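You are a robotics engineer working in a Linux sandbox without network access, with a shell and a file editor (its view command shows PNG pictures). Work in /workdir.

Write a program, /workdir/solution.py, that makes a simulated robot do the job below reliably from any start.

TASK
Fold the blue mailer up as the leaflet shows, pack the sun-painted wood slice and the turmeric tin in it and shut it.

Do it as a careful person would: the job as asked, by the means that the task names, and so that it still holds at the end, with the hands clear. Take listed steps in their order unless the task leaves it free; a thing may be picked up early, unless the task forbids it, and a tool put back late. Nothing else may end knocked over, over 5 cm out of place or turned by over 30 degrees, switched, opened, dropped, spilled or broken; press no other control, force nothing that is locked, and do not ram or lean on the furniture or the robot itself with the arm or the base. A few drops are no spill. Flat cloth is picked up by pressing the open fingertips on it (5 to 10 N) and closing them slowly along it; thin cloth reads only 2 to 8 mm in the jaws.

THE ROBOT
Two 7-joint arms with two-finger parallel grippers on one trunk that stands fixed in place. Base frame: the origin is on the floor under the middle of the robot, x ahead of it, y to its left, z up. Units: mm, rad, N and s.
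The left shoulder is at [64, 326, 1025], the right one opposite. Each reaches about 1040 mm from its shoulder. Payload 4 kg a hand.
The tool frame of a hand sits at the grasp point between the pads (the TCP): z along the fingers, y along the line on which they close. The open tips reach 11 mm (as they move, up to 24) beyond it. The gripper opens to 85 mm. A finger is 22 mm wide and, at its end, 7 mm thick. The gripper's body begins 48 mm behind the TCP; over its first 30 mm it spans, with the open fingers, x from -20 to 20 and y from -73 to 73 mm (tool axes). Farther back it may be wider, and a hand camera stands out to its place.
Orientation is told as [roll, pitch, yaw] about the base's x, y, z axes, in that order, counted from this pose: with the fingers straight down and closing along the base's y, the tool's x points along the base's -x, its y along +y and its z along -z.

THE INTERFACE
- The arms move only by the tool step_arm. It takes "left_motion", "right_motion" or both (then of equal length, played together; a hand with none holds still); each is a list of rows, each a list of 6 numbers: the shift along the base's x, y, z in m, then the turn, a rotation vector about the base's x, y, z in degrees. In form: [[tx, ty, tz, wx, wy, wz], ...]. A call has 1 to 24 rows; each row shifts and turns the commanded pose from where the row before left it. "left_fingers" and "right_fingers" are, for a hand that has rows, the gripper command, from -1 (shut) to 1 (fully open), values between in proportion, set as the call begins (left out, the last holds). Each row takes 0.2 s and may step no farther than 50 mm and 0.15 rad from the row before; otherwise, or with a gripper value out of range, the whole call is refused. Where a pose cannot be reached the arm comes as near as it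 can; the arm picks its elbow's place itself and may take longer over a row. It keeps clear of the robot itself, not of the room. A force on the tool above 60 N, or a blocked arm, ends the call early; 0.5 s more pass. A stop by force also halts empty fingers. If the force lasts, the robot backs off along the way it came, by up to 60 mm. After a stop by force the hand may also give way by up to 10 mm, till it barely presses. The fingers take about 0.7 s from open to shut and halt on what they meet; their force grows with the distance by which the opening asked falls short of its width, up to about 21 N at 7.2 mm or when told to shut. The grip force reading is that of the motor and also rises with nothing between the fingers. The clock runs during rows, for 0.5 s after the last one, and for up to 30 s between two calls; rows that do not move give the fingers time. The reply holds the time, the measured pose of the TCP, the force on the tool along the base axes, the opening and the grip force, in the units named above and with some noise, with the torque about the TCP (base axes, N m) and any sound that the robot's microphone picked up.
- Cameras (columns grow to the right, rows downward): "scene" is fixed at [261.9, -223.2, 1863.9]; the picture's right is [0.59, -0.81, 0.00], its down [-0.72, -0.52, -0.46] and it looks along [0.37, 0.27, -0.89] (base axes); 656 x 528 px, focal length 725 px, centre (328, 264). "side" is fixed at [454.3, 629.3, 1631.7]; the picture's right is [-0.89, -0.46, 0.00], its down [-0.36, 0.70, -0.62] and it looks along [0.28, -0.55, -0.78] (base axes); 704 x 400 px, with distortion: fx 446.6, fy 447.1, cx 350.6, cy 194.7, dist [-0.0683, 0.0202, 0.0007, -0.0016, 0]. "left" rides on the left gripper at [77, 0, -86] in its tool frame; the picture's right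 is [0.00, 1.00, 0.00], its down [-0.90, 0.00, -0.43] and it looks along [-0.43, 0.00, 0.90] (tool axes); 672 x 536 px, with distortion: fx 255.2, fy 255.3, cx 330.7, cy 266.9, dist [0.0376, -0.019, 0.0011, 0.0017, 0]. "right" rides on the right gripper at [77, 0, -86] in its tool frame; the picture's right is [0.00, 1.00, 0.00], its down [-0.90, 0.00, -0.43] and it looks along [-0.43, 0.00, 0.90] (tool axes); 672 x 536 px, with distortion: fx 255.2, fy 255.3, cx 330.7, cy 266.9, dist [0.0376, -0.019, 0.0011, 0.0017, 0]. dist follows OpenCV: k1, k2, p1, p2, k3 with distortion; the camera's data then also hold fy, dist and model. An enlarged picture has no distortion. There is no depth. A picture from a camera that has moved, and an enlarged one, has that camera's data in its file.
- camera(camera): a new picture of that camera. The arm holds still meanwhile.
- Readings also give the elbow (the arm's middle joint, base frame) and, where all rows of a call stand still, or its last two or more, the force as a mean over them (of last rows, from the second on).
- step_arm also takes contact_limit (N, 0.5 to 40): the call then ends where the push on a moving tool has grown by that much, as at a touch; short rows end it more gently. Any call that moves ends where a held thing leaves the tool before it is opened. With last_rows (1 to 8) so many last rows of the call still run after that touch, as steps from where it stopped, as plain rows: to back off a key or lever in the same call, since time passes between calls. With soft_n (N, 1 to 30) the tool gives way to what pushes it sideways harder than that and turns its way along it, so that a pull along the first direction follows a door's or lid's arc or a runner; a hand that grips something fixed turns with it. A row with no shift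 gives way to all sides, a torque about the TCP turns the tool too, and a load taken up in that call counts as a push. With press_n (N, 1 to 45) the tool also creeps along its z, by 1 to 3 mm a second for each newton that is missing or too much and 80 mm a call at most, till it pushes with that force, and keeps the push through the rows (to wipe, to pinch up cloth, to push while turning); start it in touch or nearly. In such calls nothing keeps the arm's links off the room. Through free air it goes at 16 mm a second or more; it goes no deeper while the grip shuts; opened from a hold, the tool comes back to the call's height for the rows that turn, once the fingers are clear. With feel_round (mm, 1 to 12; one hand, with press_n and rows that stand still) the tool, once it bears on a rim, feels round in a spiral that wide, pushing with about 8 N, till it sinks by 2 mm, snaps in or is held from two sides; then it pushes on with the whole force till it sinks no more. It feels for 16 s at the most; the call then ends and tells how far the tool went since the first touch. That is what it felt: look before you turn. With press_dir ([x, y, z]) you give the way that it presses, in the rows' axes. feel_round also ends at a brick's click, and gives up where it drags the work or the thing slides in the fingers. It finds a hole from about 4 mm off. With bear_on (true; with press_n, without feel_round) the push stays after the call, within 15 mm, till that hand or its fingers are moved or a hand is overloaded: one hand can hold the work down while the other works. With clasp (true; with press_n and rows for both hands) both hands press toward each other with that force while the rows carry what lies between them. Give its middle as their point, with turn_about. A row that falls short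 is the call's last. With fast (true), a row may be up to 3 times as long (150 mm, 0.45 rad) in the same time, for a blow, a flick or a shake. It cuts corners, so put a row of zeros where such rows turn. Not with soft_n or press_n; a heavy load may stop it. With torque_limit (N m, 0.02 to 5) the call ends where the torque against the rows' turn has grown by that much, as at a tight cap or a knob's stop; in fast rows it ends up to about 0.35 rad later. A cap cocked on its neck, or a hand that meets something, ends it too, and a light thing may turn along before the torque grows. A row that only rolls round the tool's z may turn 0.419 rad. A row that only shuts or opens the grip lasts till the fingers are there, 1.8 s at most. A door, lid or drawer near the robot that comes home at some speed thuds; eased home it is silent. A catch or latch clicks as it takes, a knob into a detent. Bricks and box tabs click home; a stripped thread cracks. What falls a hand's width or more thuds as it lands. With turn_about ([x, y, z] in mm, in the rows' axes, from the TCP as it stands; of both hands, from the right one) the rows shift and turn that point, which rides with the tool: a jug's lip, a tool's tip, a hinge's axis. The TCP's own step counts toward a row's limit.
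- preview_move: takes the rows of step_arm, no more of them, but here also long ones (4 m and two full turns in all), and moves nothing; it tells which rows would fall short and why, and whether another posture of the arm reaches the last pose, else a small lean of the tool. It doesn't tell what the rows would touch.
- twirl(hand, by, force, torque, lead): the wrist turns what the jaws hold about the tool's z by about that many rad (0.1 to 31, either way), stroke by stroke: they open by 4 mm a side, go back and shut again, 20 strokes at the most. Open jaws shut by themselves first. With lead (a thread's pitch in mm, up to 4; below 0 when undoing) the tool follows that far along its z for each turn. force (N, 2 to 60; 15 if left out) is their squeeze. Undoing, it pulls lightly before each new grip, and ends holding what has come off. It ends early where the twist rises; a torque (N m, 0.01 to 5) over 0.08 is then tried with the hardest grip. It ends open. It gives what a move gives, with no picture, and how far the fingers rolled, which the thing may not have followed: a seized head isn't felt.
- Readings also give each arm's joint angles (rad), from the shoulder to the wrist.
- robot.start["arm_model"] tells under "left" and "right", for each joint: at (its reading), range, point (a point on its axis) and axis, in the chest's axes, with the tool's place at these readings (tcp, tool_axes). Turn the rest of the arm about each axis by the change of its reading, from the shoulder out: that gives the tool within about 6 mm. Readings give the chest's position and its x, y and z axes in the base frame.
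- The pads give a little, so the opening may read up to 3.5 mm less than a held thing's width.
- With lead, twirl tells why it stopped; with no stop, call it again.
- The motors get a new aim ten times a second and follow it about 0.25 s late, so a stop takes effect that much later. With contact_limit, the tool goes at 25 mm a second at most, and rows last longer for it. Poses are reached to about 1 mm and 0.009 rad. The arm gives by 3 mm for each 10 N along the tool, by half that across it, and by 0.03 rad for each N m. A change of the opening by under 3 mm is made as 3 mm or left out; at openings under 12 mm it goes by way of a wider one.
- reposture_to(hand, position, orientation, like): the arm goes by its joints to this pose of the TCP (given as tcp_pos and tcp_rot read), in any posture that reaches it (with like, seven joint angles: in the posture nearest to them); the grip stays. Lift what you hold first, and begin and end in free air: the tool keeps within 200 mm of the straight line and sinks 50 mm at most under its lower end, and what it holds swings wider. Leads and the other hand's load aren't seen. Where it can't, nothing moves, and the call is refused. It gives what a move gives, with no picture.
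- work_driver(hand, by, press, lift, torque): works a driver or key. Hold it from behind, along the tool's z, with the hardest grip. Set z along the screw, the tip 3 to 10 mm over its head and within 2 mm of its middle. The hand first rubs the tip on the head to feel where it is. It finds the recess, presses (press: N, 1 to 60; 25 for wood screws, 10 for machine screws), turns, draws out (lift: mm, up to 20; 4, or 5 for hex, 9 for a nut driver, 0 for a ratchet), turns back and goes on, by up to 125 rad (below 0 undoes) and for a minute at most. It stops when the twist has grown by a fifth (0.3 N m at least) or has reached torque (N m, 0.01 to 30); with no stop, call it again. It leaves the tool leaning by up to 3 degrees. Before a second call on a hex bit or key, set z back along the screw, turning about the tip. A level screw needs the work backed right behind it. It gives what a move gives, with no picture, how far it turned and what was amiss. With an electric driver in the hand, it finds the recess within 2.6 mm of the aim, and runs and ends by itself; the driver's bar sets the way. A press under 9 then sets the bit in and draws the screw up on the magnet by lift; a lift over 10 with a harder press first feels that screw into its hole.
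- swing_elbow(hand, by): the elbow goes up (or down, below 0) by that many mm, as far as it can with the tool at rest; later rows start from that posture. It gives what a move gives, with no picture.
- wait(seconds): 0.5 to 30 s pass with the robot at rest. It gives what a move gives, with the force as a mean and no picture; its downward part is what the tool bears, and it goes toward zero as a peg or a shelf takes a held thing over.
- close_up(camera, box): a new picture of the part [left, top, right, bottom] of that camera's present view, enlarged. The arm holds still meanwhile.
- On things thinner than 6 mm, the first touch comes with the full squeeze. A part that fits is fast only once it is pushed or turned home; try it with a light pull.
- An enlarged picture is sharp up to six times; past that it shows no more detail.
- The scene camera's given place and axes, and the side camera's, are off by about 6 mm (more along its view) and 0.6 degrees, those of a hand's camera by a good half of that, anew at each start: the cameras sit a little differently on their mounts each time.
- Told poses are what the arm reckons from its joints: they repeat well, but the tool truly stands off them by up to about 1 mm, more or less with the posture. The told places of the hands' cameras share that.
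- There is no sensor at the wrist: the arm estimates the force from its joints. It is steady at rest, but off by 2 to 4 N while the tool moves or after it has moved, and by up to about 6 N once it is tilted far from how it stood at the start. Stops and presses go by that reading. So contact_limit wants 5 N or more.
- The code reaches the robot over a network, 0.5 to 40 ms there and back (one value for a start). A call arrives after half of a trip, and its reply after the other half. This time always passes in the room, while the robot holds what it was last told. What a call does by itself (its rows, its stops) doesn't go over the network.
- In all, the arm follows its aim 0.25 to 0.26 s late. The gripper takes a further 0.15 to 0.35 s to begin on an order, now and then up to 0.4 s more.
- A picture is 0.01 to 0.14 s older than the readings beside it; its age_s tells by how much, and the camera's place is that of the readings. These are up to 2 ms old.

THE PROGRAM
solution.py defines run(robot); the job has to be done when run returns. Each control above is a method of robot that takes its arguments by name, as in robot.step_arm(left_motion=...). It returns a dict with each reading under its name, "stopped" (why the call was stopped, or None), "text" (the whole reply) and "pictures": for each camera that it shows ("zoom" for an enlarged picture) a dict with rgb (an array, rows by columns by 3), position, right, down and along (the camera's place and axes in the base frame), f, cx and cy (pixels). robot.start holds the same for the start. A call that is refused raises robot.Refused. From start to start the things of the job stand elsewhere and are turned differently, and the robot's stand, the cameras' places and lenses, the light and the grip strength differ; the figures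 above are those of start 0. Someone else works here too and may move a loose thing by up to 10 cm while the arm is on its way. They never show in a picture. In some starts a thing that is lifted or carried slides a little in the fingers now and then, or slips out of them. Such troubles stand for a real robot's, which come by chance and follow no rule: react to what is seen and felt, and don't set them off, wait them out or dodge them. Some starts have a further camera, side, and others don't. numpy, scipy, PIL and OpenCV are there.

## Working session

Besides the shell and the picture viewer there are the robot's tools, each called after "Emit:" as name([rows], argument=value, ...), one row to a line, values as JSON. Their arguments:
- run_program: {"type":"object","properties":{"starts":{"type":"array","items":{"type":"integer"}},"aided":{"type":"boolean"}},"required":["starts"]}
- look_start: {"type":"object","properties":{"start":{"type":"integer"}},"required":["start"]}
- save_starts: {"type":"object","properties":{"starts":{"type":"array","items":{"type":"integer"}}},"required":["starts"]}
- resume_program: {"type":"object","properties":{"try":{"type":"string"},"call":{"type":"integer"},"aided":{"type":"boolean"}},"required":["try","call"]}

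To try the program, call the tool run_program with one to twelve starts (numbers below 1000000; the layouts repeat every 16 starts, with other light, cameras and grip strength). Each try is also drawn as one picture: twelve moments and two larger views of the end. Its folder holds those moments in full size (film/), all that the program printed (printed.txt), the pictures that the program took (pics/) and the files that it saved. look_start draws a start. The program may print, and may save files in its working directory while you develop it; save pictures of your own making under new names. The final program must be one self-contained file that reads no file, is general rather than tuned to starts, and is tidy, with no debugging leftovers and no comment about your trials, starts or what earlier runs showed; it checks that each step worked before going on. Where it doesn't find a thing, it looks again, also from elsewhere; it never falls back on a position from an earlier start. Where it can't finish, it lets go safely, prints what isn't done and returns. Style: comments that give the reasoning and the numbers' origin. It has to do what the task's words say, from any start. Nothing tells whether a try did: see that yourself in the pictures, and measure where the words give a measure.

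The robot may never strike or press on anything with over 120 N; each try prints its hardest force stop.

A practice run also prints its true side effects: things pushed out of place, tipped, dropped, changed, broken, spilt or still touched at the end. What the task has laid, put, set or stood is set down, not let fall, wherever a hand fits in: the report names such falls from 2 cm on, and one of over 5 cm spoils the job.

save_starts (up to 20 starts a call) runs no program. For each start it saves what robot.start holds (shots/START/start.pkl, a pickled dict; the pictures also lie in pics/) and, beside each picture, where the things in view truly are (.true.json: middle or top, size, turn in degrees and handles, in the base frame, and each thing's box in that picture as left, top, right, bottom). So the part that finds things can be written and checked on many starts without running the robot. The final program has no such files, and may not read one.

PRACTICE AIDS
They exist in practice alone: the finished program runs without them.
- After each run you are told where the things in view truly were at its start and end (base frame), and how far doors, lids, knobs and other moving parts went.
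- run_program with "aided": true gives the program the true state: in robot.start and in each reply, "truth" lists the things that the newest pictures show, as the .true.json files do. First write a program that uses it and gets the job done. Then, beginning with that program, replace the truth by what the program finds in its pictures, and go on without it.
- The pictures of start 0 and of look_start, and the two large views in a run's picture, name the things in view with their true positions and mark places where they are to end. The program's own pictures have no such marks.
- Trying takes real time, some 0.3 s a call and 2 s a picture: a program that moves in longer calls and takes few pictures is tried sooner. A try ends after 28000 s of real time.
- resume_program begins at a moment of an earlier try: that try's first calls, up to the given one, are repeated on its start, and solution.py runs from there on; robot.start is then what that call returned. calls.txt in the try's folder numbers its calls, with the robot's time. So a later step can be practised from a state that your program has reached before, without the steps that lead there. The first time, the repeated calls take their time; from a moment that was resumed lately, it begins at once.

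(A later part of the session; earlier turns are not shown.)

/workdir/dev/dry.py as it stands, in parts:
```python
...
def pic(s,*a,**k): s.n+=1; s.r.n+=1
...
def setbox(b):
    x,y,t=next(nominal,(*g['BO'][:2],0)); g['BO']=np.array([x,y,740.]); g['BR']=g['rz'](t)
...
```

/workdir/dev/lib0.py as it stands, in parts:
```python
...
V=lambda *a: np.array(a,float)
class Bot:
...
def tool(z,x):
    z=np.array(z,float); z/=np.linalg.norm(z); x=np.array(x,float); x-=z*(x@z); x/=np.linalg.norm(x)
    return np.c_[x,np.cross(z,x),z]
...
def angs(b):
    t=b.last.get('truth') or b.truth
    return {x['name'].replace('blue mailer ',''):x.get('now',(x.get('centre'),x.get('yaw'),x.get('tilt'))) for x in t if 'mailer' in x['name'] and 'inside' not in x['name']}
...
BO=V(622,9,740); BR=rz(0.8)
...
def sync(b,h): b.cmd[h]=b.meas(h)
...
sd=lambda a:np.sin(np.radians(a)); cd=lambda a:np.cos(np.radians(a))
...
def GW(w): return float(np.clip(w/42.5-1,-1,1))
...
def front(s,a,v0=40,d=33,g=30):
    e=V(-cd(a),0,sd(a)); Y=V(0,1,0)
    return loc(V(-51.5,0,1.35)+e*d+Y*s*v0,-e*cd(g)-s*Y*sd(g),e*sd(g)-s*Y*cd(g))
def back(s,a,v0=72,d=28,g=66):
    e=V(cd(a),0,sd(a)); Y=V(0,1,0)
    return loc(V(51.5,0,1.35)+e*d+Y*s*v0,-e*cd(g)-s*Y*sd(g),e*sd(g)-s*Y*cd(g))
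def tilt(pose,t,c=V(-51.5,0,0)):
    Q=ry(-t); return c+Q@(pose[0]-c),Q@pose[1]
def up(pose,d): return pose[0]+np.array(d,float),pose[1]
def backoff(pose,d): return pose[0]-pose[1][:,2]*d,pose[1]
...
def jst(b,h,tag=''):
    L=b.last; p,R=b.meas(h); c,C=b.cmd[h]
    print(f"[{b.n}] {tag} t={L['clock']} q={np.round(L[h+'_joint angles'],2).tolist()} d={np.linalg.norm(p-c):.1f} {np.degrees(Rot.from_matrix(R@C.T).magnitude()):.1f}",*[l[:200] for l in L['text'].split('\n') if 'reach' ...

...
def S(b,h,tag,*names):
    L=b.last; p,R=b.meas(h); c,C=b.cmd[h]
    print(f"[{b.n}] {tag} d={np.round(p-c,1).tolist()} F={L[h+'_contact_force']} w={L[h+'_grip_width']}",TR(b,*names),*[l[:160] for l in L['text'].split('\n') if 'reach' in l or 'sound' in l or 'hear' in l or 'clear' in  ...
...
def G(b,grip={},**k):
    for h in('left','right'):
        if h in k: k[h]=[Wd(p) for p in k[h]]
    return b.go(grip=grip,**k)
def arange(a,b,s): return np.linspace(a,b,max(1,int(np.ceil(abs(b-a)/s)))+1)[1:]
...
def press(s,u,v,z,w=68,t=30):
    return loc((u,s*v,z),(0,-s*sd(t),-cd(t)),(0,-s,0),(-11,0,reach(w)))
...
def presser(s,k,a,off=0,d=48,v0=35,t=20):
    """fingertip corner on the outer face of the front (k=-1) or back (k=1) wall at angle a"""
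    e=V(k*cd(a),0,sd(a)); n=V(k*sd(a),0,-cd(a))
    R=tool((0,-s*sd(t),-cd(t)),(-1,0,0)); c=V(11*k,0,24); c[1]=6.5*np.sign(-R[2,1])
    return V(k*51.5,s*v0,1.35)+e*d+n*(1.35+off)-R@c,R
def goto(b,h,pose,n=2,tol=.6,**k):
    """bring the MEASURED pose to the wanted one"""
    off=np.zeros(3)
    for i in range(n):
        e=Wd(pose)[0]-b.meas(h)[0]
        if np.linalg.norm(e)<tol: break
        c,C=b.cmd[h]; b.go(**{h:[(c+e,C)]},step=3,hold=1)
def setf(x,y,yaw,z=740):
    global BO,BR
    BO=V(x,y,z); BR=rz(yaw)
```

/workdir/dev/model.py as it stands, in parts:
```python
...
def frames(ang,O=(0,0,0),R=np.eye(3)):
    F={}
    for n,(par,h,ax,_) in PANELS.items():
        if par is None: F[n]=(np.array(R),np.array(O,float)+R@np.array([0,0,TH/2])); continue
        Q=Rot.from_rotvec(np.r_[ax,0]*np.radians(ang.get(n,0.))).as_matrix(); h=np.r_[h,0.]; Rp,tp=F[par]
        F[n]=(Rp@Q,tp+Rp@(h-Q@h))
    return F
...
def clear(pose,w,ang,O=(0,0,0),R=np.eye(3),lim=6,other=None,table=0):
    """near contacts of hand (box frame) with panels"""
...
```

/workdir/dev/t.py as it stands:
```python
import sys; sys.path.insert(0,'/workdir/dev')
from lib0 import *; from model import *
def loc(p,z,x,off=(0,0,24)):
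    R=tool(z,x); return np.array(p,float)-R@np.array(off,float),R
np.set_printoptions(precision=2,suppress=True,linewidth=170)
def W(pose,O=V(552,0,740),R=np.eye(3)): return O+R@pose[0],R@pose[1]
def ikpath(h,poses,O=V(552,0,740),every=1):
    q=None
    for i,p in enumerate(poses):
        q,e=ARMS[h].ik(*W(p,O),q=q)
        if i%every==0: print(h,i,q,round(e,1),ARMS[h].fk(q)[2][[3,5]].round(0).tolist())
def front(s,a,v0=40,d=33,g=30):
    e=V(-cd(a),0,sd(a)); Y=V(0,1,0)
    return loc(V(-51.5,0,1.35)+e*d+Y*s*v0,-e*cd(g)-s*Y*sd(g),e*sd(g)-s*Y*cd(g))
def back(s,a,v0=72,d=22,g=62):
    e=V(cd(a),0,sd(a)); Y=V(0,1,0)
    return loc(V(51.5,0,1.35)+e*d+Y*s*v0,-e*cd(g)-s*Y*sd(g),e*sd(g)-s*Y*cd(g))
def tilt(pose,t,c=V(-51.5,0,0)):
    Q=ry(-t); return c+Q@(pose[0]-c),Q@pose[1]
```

View /workdir/pics/m.png

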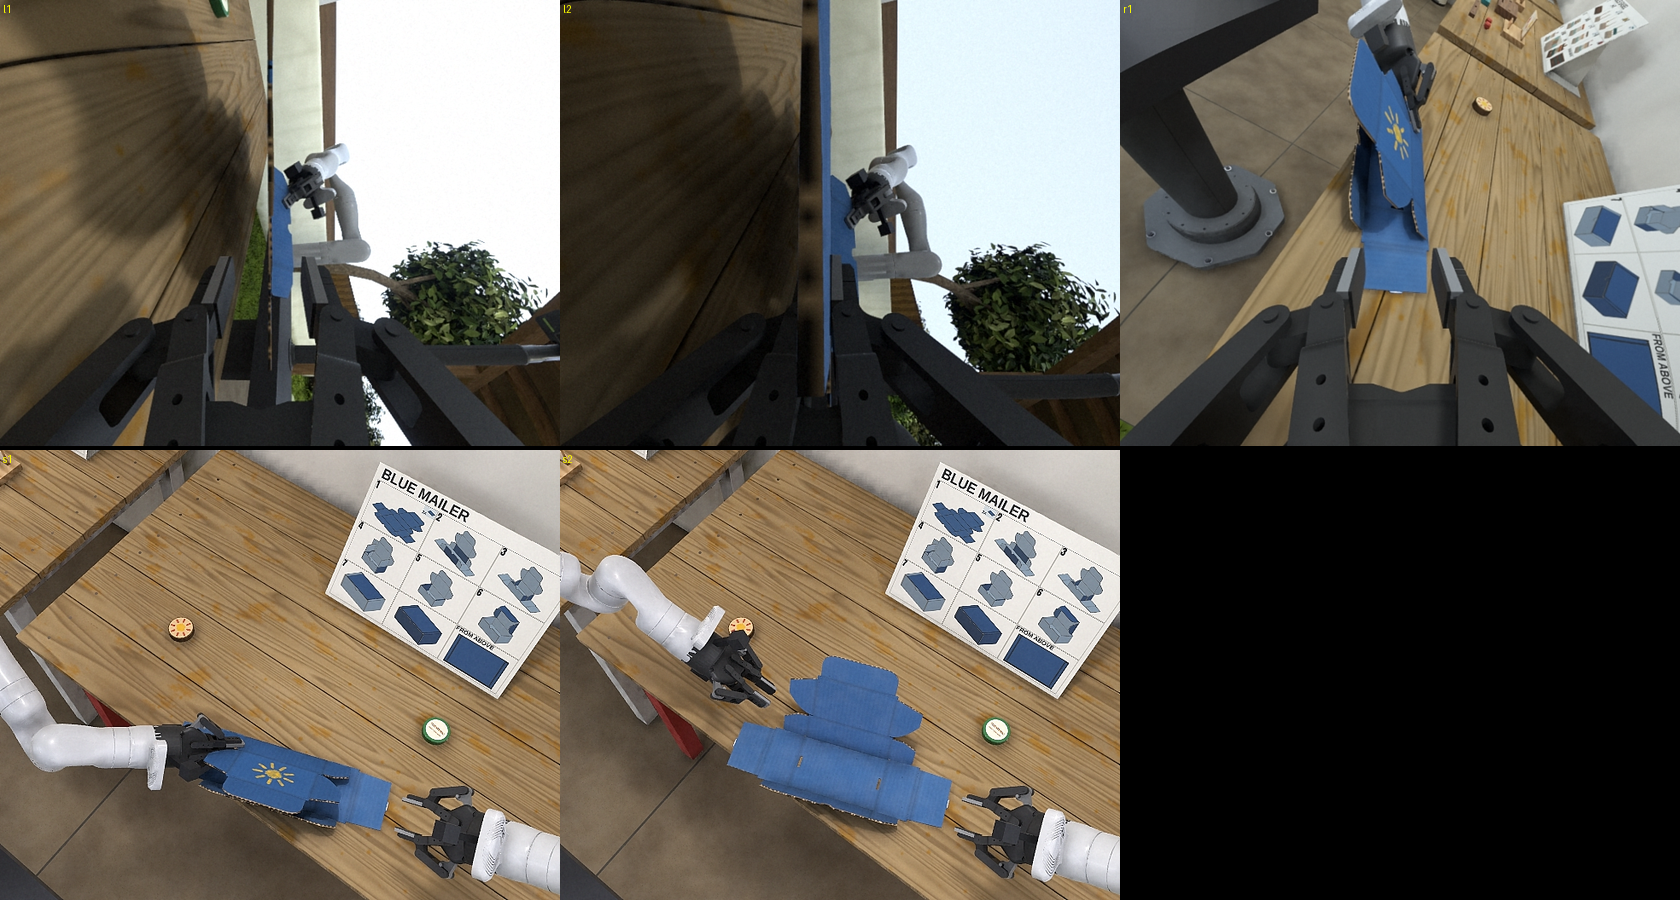

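```bash
cd /workdir && cat >> dev/lib0.py <<'E'
def edgepress(s,a,v0=35,t=20):
    R=tool((0,-s*sd(t),-cd(t)),(-1,0,0)); c=V(0,6.5*np.sign(-R[2,1]),24)
    return V(-51.5-59*cd(a),s*v0,1.35+59*sd(a)-1.35*cd(a))-R@c,R
E
cat > dev/e1.py <<'E'
NOMINAL=[(570,7,1),(570,0,20)]
def run(robot):
    global BO,BR
    b=Bot(robot); FW='front wall'; BW='back wall'; setf(563,7,1)
    P=lambda a: front(-1,a,45,38,52); E=lambda a:edgepress(1,a)
    G(b,left=[up(E(138),(0,0,10))]); G(b,left=[E(138),E(141)],step=3,hold=1); S(b,'left','touch',FW)
    G(b,right=[P(138)],grip={'right':GW(13)},hold=4); S(b,'left','opened',FW)
    G(b,right=[up(P(138),V(-cd(138),0,sd(138))*20+V(0,-50,0)),up(P(120),(0,-90,50))],step=15); S(b,'left','alone',FW)
    G(b,left=[E(a) for a in arange(141,156,3)],hold=1); S(b,'left','pressed',FW)
    goto(b,'left',E(156),n=3); S(b,'left','pressed',FW,'left front ear')
    G(b,left=[E(140),E(125),up(E(110),(-10,0,25))],step=20,hold=1); S(b,'left','off',FW,'left front ear'); sync(b,'left')
    G(b,left=[press(1,0,260,170)]); setbox(b); a=angs(b)[FW]
    G(b,right=[up(P(a),(0,0,45))],grip={'right':GW(40)}); G(b,right=[P(a)],step=10); G(b,right=[P(a)],grip={'right':-1},hold=3); S(b,'right','shut',FW)
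    G(b,right=[P(70),up(P(55),(0,0,6))],step=8); setf(585,0,20)
    G(b,right=[up(P(55),(0,0,6)),up(P(35),(0,0,25))],step=10,turn=.06,hold=1); S(b,'right','lifted',FW,BW)
    T=angs(b)['blue mailer']; T=T[2] if type(T) is tuple else 24
    B=lambda a,t,h=0: up(tilt(back(1,a,76,38,55),t),(0,0,h))
    G(b,left=[backoff(B(0,T,25),75)],grip={'left':GW(40)},hold=1); S(b,'left','near',FW,BW,'lid'); jst(b,'left')
    G(b,left=[B(0,T,25)],step=15,hold=1); S(b,'left','in',FW,BW,'left back ear')
    G(b,left=[B(0,T,25)],grip={'left':-1},hold=3); S(b,'left','shut',FW,BW,'left back ear')
    Q=up(P(35),(0,0,25))
    G(b,right=[Q],grip={'right':GW(50)},hold=3); S(b,'left','alone',FW,BW)
    G(b,right=[up(Q,(-40,0,30)),up(P(70),(0,-170,130))],step=20); S(b,'left','alone',FW,BW)
    G(b,left=[B(0,30,4)],step=8,turn=.06,hold=1); S(b,'left','down',FW,BW)
    G(b,left=[B((30-t)*1.7,t,t/10) for t in arange(30,0,2.5)],hold=1); S(b,'left','flat',FW,BW)
    K=lambda a:presser(-1,1,a,d=72,v0=15)
    G(b,left=[B(a,0) for a in arange(51,138,4)],hold=1); S(b,'left',138,FW,BW,'left front ear','lid')
    G(b,right=[up(K(138),(20,-150,120)),up(K(138),(20,0,60)),up(K(138),(5,0,8))],grip={'right':-1}); G(b,right=[K(138),K(141)],step=3,hold=1); S(b,'right','touch',BW,'lid')
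    G(b,left=[B(138,0)],grip={'left':GW(13)},hold=4); S(b,'right','opened',BW,'lid')
    G(b,left=[backoff(B(138,0),90)],step=15); S(b,'right','alone',BW,'lid')
    G(b,right=[K(a) for a in arange(141,157,3)],hold=1); S(b,'right','pressed',BW,'lid',FW)
    goto(b,'right',K(157),n=3); S(b,'right','pressed',BW,'lid',FW,'right back ear')
    b.pic('left','l1')
    G(b,right=[K(140),K(125),up(K(110),(10,-10,0)),up(K(95),(25,-40,0))],step=20,hold=1); S(b,'right','off',BW,'lid',FW,'right back ear')
    b.pic('left','l2'); b.pic('scene','s1')
E
cat dev/lib0.py dev/e1.py > solution.py; python3 dev/dry.py 15
cat > /tmp/a.py <<'E'
exec(open('/workdir/dev/t.py').read())
K=lambda a:presser(-1,1,a,d=72,v0=15)
for p,a in ((K(138),138),(K(125),125),(K(110),110),(up(K(110),(10,-10,0)),105),(up(K(95),(25,-40,0)),92),(up(K(138),(20,-150,120)),138)):
    print(a,clear(p,0,dict(front=90,back=a),lim=8))
for a in (150,157): 
    F=frames(dict(front=90,back=a)); print(a)
E
python3 /tmp/a.py
```

```text
!! call 36 right -0.9058580016879898 [-0.13, 1.08, -0.91, 0.75, 0.42, 1.52, 3.03] 9.3
!! call 37 right 0.005768408094711842 [0.14, 1.02, -0.5, 1.13, 0.09, 1.02, 3.03] 0.1
!! call 39 left 0.04559666748978589 [-0.63, 1.36, -0.73, 2.48, 0.47, -1.07, 1.95] 0.0
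!! call 40 right 0.00644809421522494 [0.13, 1.02, -0.5, 1.15, 0.09, 1.01, 3.03] 0.1
!! call 42 right -0.49326944617582247 [0.14, 1.21, -0.63, 0.63, 0.24, 1.36, 3.03] 5.1
dry calls 44
138 lid/pad-:0.4 lid/pad+:1.7
125 lid/pad-:0.4 lid/pad+:1.3 tuck/cam:-10.7
110 lid/pad-:0.4 lid/pad+:0.8 tuck/cam:4.0
105 lid/pad-:3.6 lid/pad+:4.0 tuck/body:5.6
92 tuck/body:4.1
138 
150
157
```

```bash
cd /workdir; ls; cat dev/lib0.py
```

```text
dev
pics
runs
shots
solution.py
start0
tools_sum.py
import numpy as np, pickle, json
from PIL import Image
from scipy.spatial.transform import Rotation as Rot
R0=np.diag([-1.,1.,-1.])
def rpy(r): return Rot.from_euler('xyz',r).as_matrix()@R0
def rx(a): return Rot.from_euler('x',a,degrees=True).as_matrix()
def ry(a): return Rot.from_euler('y',a,degrees=True).as_matrix()
def rz(a): return Rot.from_euler('z',a,degrees=True).as_matrix()
V=lambda *a: np.array(a,float)
class Bot:
    def __init__(s,robot):
        s.r=robot; s.last=robot.start; s.n=0
        s.cmd={h:s.meas(h) for h in('left','right')}
    def meas(s,h): return np.array(s.last[h+'_tcp_pos'],float), rpy(s.last[h+'_tcp_rot'])
    def F(s,h): return np.array(s.last[h+'_contact_force'])
    def go(s,grip={},step=40,turn=0.13,hold=0,kw={},**paths):
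        n=max(len(p) for p in paths.values())
        rows={h:[] for h in paths}
        for i in range(n):
            d={}
            for h,p in paths.items():
                q,R=p[min(i,len(p)-1)]; c,C=s.cmd[h]
                d[h]=(np.array(q)-c,Rot.from_matrix(R@C.T).as_rotvec()); s.cmd[h]=(np.array(q,float),R)
            k=max(1,max(int(np.ceil(max(np.linalg.norm(a)/step,np.linalg.norm(b)/turn))) for a,b in d.values()))
            for h,(a,b) in d.items(): rows[h]+=[[*map(float,a/k/1000),*map(float,np.degrees(b)/k)]]*k
        for h in rows: rows[h]+=[[0.]*6]*hold
        N=len(next(iter(rows.values())))
        for i in range(0,N,24):
            a={h+'_motion':rows[h][i:i+24] for h in rows}
            a.update({h+'_fingers':g for h,g in grip.items()})
            s.last=s.r.step_arm(**a,**kw); s.n+=1
            if 'out of reach' in s.last['text']: raise RuntimeError([l for l in s.last['text'].split('\n') if 'reach' in l])
            if s.last['stopped'] and 'held thing left' in s.last['stopped']:
                print('(held thing left)')
                for h in paths: s.cmd[h]=s.meas(h)
                return s.go(step=step,turn=turn,hold=hold,kw=kw,**{h:[p[-1]] for h,p in paths.items()})
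            if s.last['stopped']:
                print('STOP',s.last['stopped'][:70])
                for h in paths: s.cmd[h]=s.meas(h)
                break
        return s.last
    def pic(s,c,name=None,box=None):
        r=s.r.close_up(camera=c,box=box) if box is not None else s.r.camera(camera=c); s.n+=1
        p=r['pictures']['zoom' if box is not None else c]
        if name:
            Image.fromarray(p['rgb']).save(name+'.png'); pickle.dump(p,open(name+'.pkl','wb'))
        s.truth=r.get('truth')
        return p
class Arm:
    def __init__(s,m,chest):
        s.q0=np.array(m['at']); s.lim=np.array(m['range']); s.P=np.array(m['point'])+chest
        s.A=np.array(m['axis']); s.A/=np.linalg.norm(s.A,axis=1)[:,None]
        s.p=np.array(m['tcp'])+chest; s.R=np.array(m['tool_axes']).T
    def fk(s,q):
        R=np.eye(3); t=np.zeros(3); P=[];A=[]
        Qs=Rot.from_rotvec(s.A*(q-s.q0)[:,None]).as_matrix()
        for i in range(7):
            P.append(R@s.P[i]+t);A.append(R@s.A[i])
            t=t+R@(s.P[i]-Qs[i]@s.P[i]); R=R@Qs[i]
        return R@s.p+t,R@s.R,np.array(P),np.array(A)
    def ik(s,p,R,q=None,bias=0.1,it=80):
        best=None
        for q7 in ([None] if q is not None else (-2,0,2)):
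            x=np.array(q,float) if q7 is None else V(-.4,.8,0,1.2,0,1.1,q7)
            for k in range(it):
                c,C,P,A=s.fk(x)
                e=np.r_[(p-c)/300,Rot.from_matrix(R@C.T).as_rotvec()]
                J=np.r_[np.cross(A,c-P).T/300,A.T]
                Ji=J.T@np.linalg.inv(J@J.T+1e-4*np.eye(6))
                g=-bias*x*V(0,0,.3,0,1.5,.2,.1)*(k<it-15)
                d=Ji@e+(np.eye(7)-Ji@J)@g
                x=np.clip(x+d*min(1,.4/(np.abs(d).max()+1e-9)),s.lim[:,0]+.02,s.lim[:,1]-.02)
            err=np.linalg.norm(e)*300
            if best is None or err<best[1]-.5: best=(x,err)
        return best
def arms():
    st=pickle.load(open('/workdir/shots/0/start.pkl','rb'))
    return {h:Arm(st['arm_model'][h],np.array(st['chest position'])) for h in('left','right')}
def repost(b,h,p,R):
    q,e=ARMS[h].ik(p,R)
    b.last=b.r.reposture_to(hand=h,position=list(map(float,p)),orientation=list(map(float,Rot.from_matrix(R@R0.T).as_euler('xyz'))),like=list(map(float,q))); b.n+=1
    b.cmd[h]=b.meas(h)
    print('repost',h,np.round(b.last[h+'_joint angles'],2),b.last['stopped'])
def tool(z,x):
    z=np.array(z,float); z/=np.linalg.norm(z); x=np.array(x,float); x-=z*(x@z); x/=np.linalg.norm(x)
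    return np.c_[x,np.cross(z,x),z]
def say(b,*hs,tag=''):
    for h in hs:
        L=b.last; c=b.cmd[h][0]
        print(f"[{b.n}] {tag} {h[0]} t={L['clock']} d={np.round(np.array(L[h+'_tcp_pos'])-c,1)} F={L[h+'_contact_force']} w={L[h+'_grip_width']}",[l for l in L['text'].split('\n') if 'reach' in l or 'sound' in l or 'heard' in l or 'clear' in l])
def angs(b):
    t=b.last.get('truth') or b.truth
    return {x['name'].replace('blue mailer ',''):x.get('now',(x.get('centre'),x.get('yaw'),x.get('tilt'))) for x in t if 'mailer' in x['name'] and 'inside' not in x['name']}
ARMS=arms()
def project(p,X):
    d=np.asarray(X,float)-p['position']; z=d@p['along']; x=d@p['right']/z; y=d@p['down']/z
    if 'dist' in p:
        k1,k2,p1,p2,k3=p['dist']; r=x*x+y*y; g=1+r*(k1+r*(k2+r*k3))
        x,y=x*g+2*p1*x*y+p2*(r+2*x*x),y*g+p1*(r+2*y*y)+2*p2*x*y
    return np.stack([p['f']*x+p['cx'],p.get('fy',p['f'])*y+p['cy']],-1)
def rectify(p,O,ex,ey,xr,yr,s,grid=10):
    import cv2
    xs=np.arange(xr[0],xr[1],1/s); ys=np.arange(yr[1],yr[0],-1/s)
    X=O+xs[None,:,None]*np.array(ex)+ys[:,None,None]*np.array(ey)
    m=(project(p,X)-.5).astype(np.float32)
    im=cv2.remap(p['rgb'],m[...,0],m[...,1],cv2.INTER_CUBIC).copy()
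    if grid:
        o=im.copy()
        for x in range(int(np.ceil(xr[0]/grid))*grid,int(xr[1]),grid):
            c=int(round((x-xr[0])*s)); cv2.line(o,(c,0),(c,9999),(255,255,0) if x%50 else (255,0,0),1)
            if x%(2*grid)==0: cv2.putText(im,str(x),(c,10),0,.35,(255,255,255)); cv2.putText(o,str(x),(c,10),0,.35,(255,255,255))
        for y in range(int(np.ceil(yr[0]/grid))*grid,int(yr[1]),grid):
            c=int(round((yr[1]-y)*s)); cv2.line(o,(0,c),(9999,c),(255,255,0) if y%50 else (255,0,0),1)
            if y%(2*grid)==0: cv2.putText(im,str(y),(0,c),0,.35,(255,255,255)); cv2.putText(o,str(y),(0,c),0,.35,(255,255,255))
        im=cv2.addWeighted(im,.7,o,.3,0)
    return im
BO=V(622,9,740); BR=rz(0.8)
def at(p,z,x,off=(0,0,24)):
    R=BR@tool(z,x); return BO+BR@np.array(p,float)-R@np.array(off,float),R
def tipof(b,h,off=(0,0,24)):
    p,R=b.meas(h); return np.round(BR.T@(p+R@np.array(off,float)-BO),1)
def sync(b,h): b.cmd[h]=b.meas(h)
def A(b,*names):
    a=angs(b); return {n:a.get(n) for n in names+('blue mailer',)}
sd=lambda a:np.sin(np.radians(a)); cd=lambda a:np.cos(np.radians(a))
def reach(w): return 24-13*(max(w,0)/85)**2.6
def GW(w): return float(np.clip(w/42.5-1,-1,1))
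def fix(b,h,pose,**k):
    sync(b,h); b.go(**{h:[pose]},**k)
def st(b,h,tag,*names):
    a=angs(b); m=a.get('blue mailer'); L=b.last
    print(f"[{b.n}] {tag} d={np.round(np.array(L[h+'_tcp_pos'])-b.cmd[h][0],1)} F={L[h+'_contact_force']}",[a.get(n) for n in names],m and (m[0],m[1],m[2]),*[l[:120] for l in L['text'].split('\n') if 'reach' in l or 'sound' in l or 'hear' in l or 'clear' in l or 'click' in l])
def lean(h,pose,F):
    """pose commanded so that the tool pushes with F (box axes)"""
    p,R=pose; r=p-V(60,330 if h=='left' else -330,p[2]); r/=np.linalg.norm(r); z=V(0,0,1)
    C=.87*np.eye(3)-.07*np.outer(r,r)-.31*np.outer(z,z)+.22*(np.outer(r,z)+np.outer(z,r))
    return p+C@(BR@np.array(F,float)),R
def loc(p,z,x,off=(0,0,24)):
    R=tool(z,x); return np.array(p,float)-R@np.array(off,float),R
def Wd(pose): return BO+BR@pose[0],BR@pose[1]
def front(s,a,v0=40,d=33,g=30):
    e=V(-cd(a),0,sd(a)); Y=V(0,1,0)
    return loc(V(-51.5,0,1.35)+e*d+Y*s*v0,-e*cd(g)-s*Y*sd(g),e*sd(g)-s*Y*cd(g))
def back(s,a,v0=72,d=28,g=66):
    e=V(cd(a),0,sd(a)); Y=V(0,1,0)
    return loc(V(51.5,0,1.35)+e*d+Y*s*v0,-e*cd(g)-s*Y*sd(g),e*sd(g)-s*Y*cd(g))
def tilt(pose,t,c=V(-51.5,0,0)):
    Q=ry(-t); return c+Q@(pose[0]-c),Q@pose[1]
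def up(pose,d): return pose[0]+np.array(d,float),pose[1]
def backoff(pose,d): return pose[0]-pose[1][:,2]*d,pose[1]
def repq(b,h,pose,q):
    p,R=pose
    b.last=b.r.reposture_to(hand=h,position=list(map(float,p)),orientation=list(map(float,Rot.from_matrix(R@R0.T).as_euler('xyz'))),like=list(map(float,q))); b.n+=1
    b.cmd[h]=b.meas(h)
def jst(b,h,tag=''):
    L=b.last; p,R=b.meas(h); c,C=b.cmd[h]
    print(f"[{b.n}] {tag} t={L['clock']} q={np.round(L[h+'_joint angles'],2).tolist()} d={np.linalg.norm(p-c):.1f} {np.degrees(Rot.from_matrix(R@C.T).magnitude()):.1f}",*[l[:200] for l in L['text'].split('\n') if 'reach' in l or 'clear' in l or 'short' in l])

def TR(b,*names):
    a=angs(b); m=a.get('blue mailer')
    return ' '.join(f'{n}={a.get(n)}' for n in names)+(f' box={m[0]},{m[1]+90},{m[2]}' if m else '')
def S(b,h,tag,*names):
    L=b.last; p,R=b.meas(h); c,C=b.cmd[h]
    print(f"[{b.n}] {tag} d={np.round(p-c,1).tolist()} F={L[h+'_contact_force']} w={L[h+'_grip_width']}",TR(b,*names),*[l[:160] for l in L['text'].split('\n') if 'reach' in l or 'sound' in l or 'hear' in l or 'clear' in l or 'click' in l])
def setbox(b):
    global BO,BR
    T={t['name']:t for t in (b.last.get('truth') or b.truth)}
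    m=T['blue mailer']; BO=V(*m['centre'][:2],740); BR=rz(m['yaw']+90)
def G(b,grip={},**k):
    for h in('left','right'):
        if h in k: k[h]=[Wd(p) for p in k[h]]
    return b.go(grip=grip,**k)
def arange(a,b,s): return np.linspace(a,b,max(1,int(np.ceil(abs(b-a)/s)))+1)[1:]
def ramp(s,a,w,v0=45,top=48,deep=21,g=52):
    """wall edge at angle a rests on the lower pad, 'deep' from its tip; hand as for the pinch at 'top'"""
    p,R=front(s,top,v0,59-deep,g); n=V(sd(top),0,cd(top))
    e=lambda a:59*V(-cd(a),0,sd(a))
    return p+e(a)-e(top)+n*(w-2.7)/2+R[:,2]*(24-reach(w)),R
def press(s,u,v,z,w=68,t=30):
    return loc((u,s*v,z),(0,-s*sd(t),-cd(t)),(0,-s,0),(-11,0,reach(w)))
def leanb(h,pose,F):
    p,R=lean(h,Wd(pose),F); return BR.T@(p-BO),BR.T@R

def presser(s,k,a,off=0,d=48,v0=35,t=20):
    """fingertip corner on the outer face of the front (k=-1) or back (k=1) wall at angle a"""
    e=V(k*cd(a),0,sd(a)); n=V(k*sd(a),0,-cd(a))
    R=tool((0,-s*sd(t),-cd(t)),(-1,0,0)); c=V(11*k,0,24); c[1]=6.5*np.sign(-R[2,1])
    return V(k*51.5,s*v0,1.35)+e*d+n*(1.35+off)-R@c,R
def goto(b,h,pose,n=2,tol=.6,**k):
    """bring the MEASURED pose to the wanted one"""
    off=np.zeros(3)
    for i in range(n):
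        e=Wd(pose)[0]-b.meas(h)[0]
        if np.linalg.norm(e)<tol: break
        c,C=b.cmd[h]; b.go(**{h:[(c+e,C)]},step=3,hold=1)
def setf(x,y,yaw,z=740):
    global BO,BR
    BO=V(x,y,z); BR=rz(yaw)
def edgepress(s,a,v0=35,t=20):
    R=tool((0,-s*sd(t),-cd(t)),(-1,0,0)); c=V(0,6.5*np.sign(-R[2,1]),24)
    return V(-51.5-59*cd(a),s*v0,1.35+59*sd(a)-1.35*cd(a))-R@c,R
```

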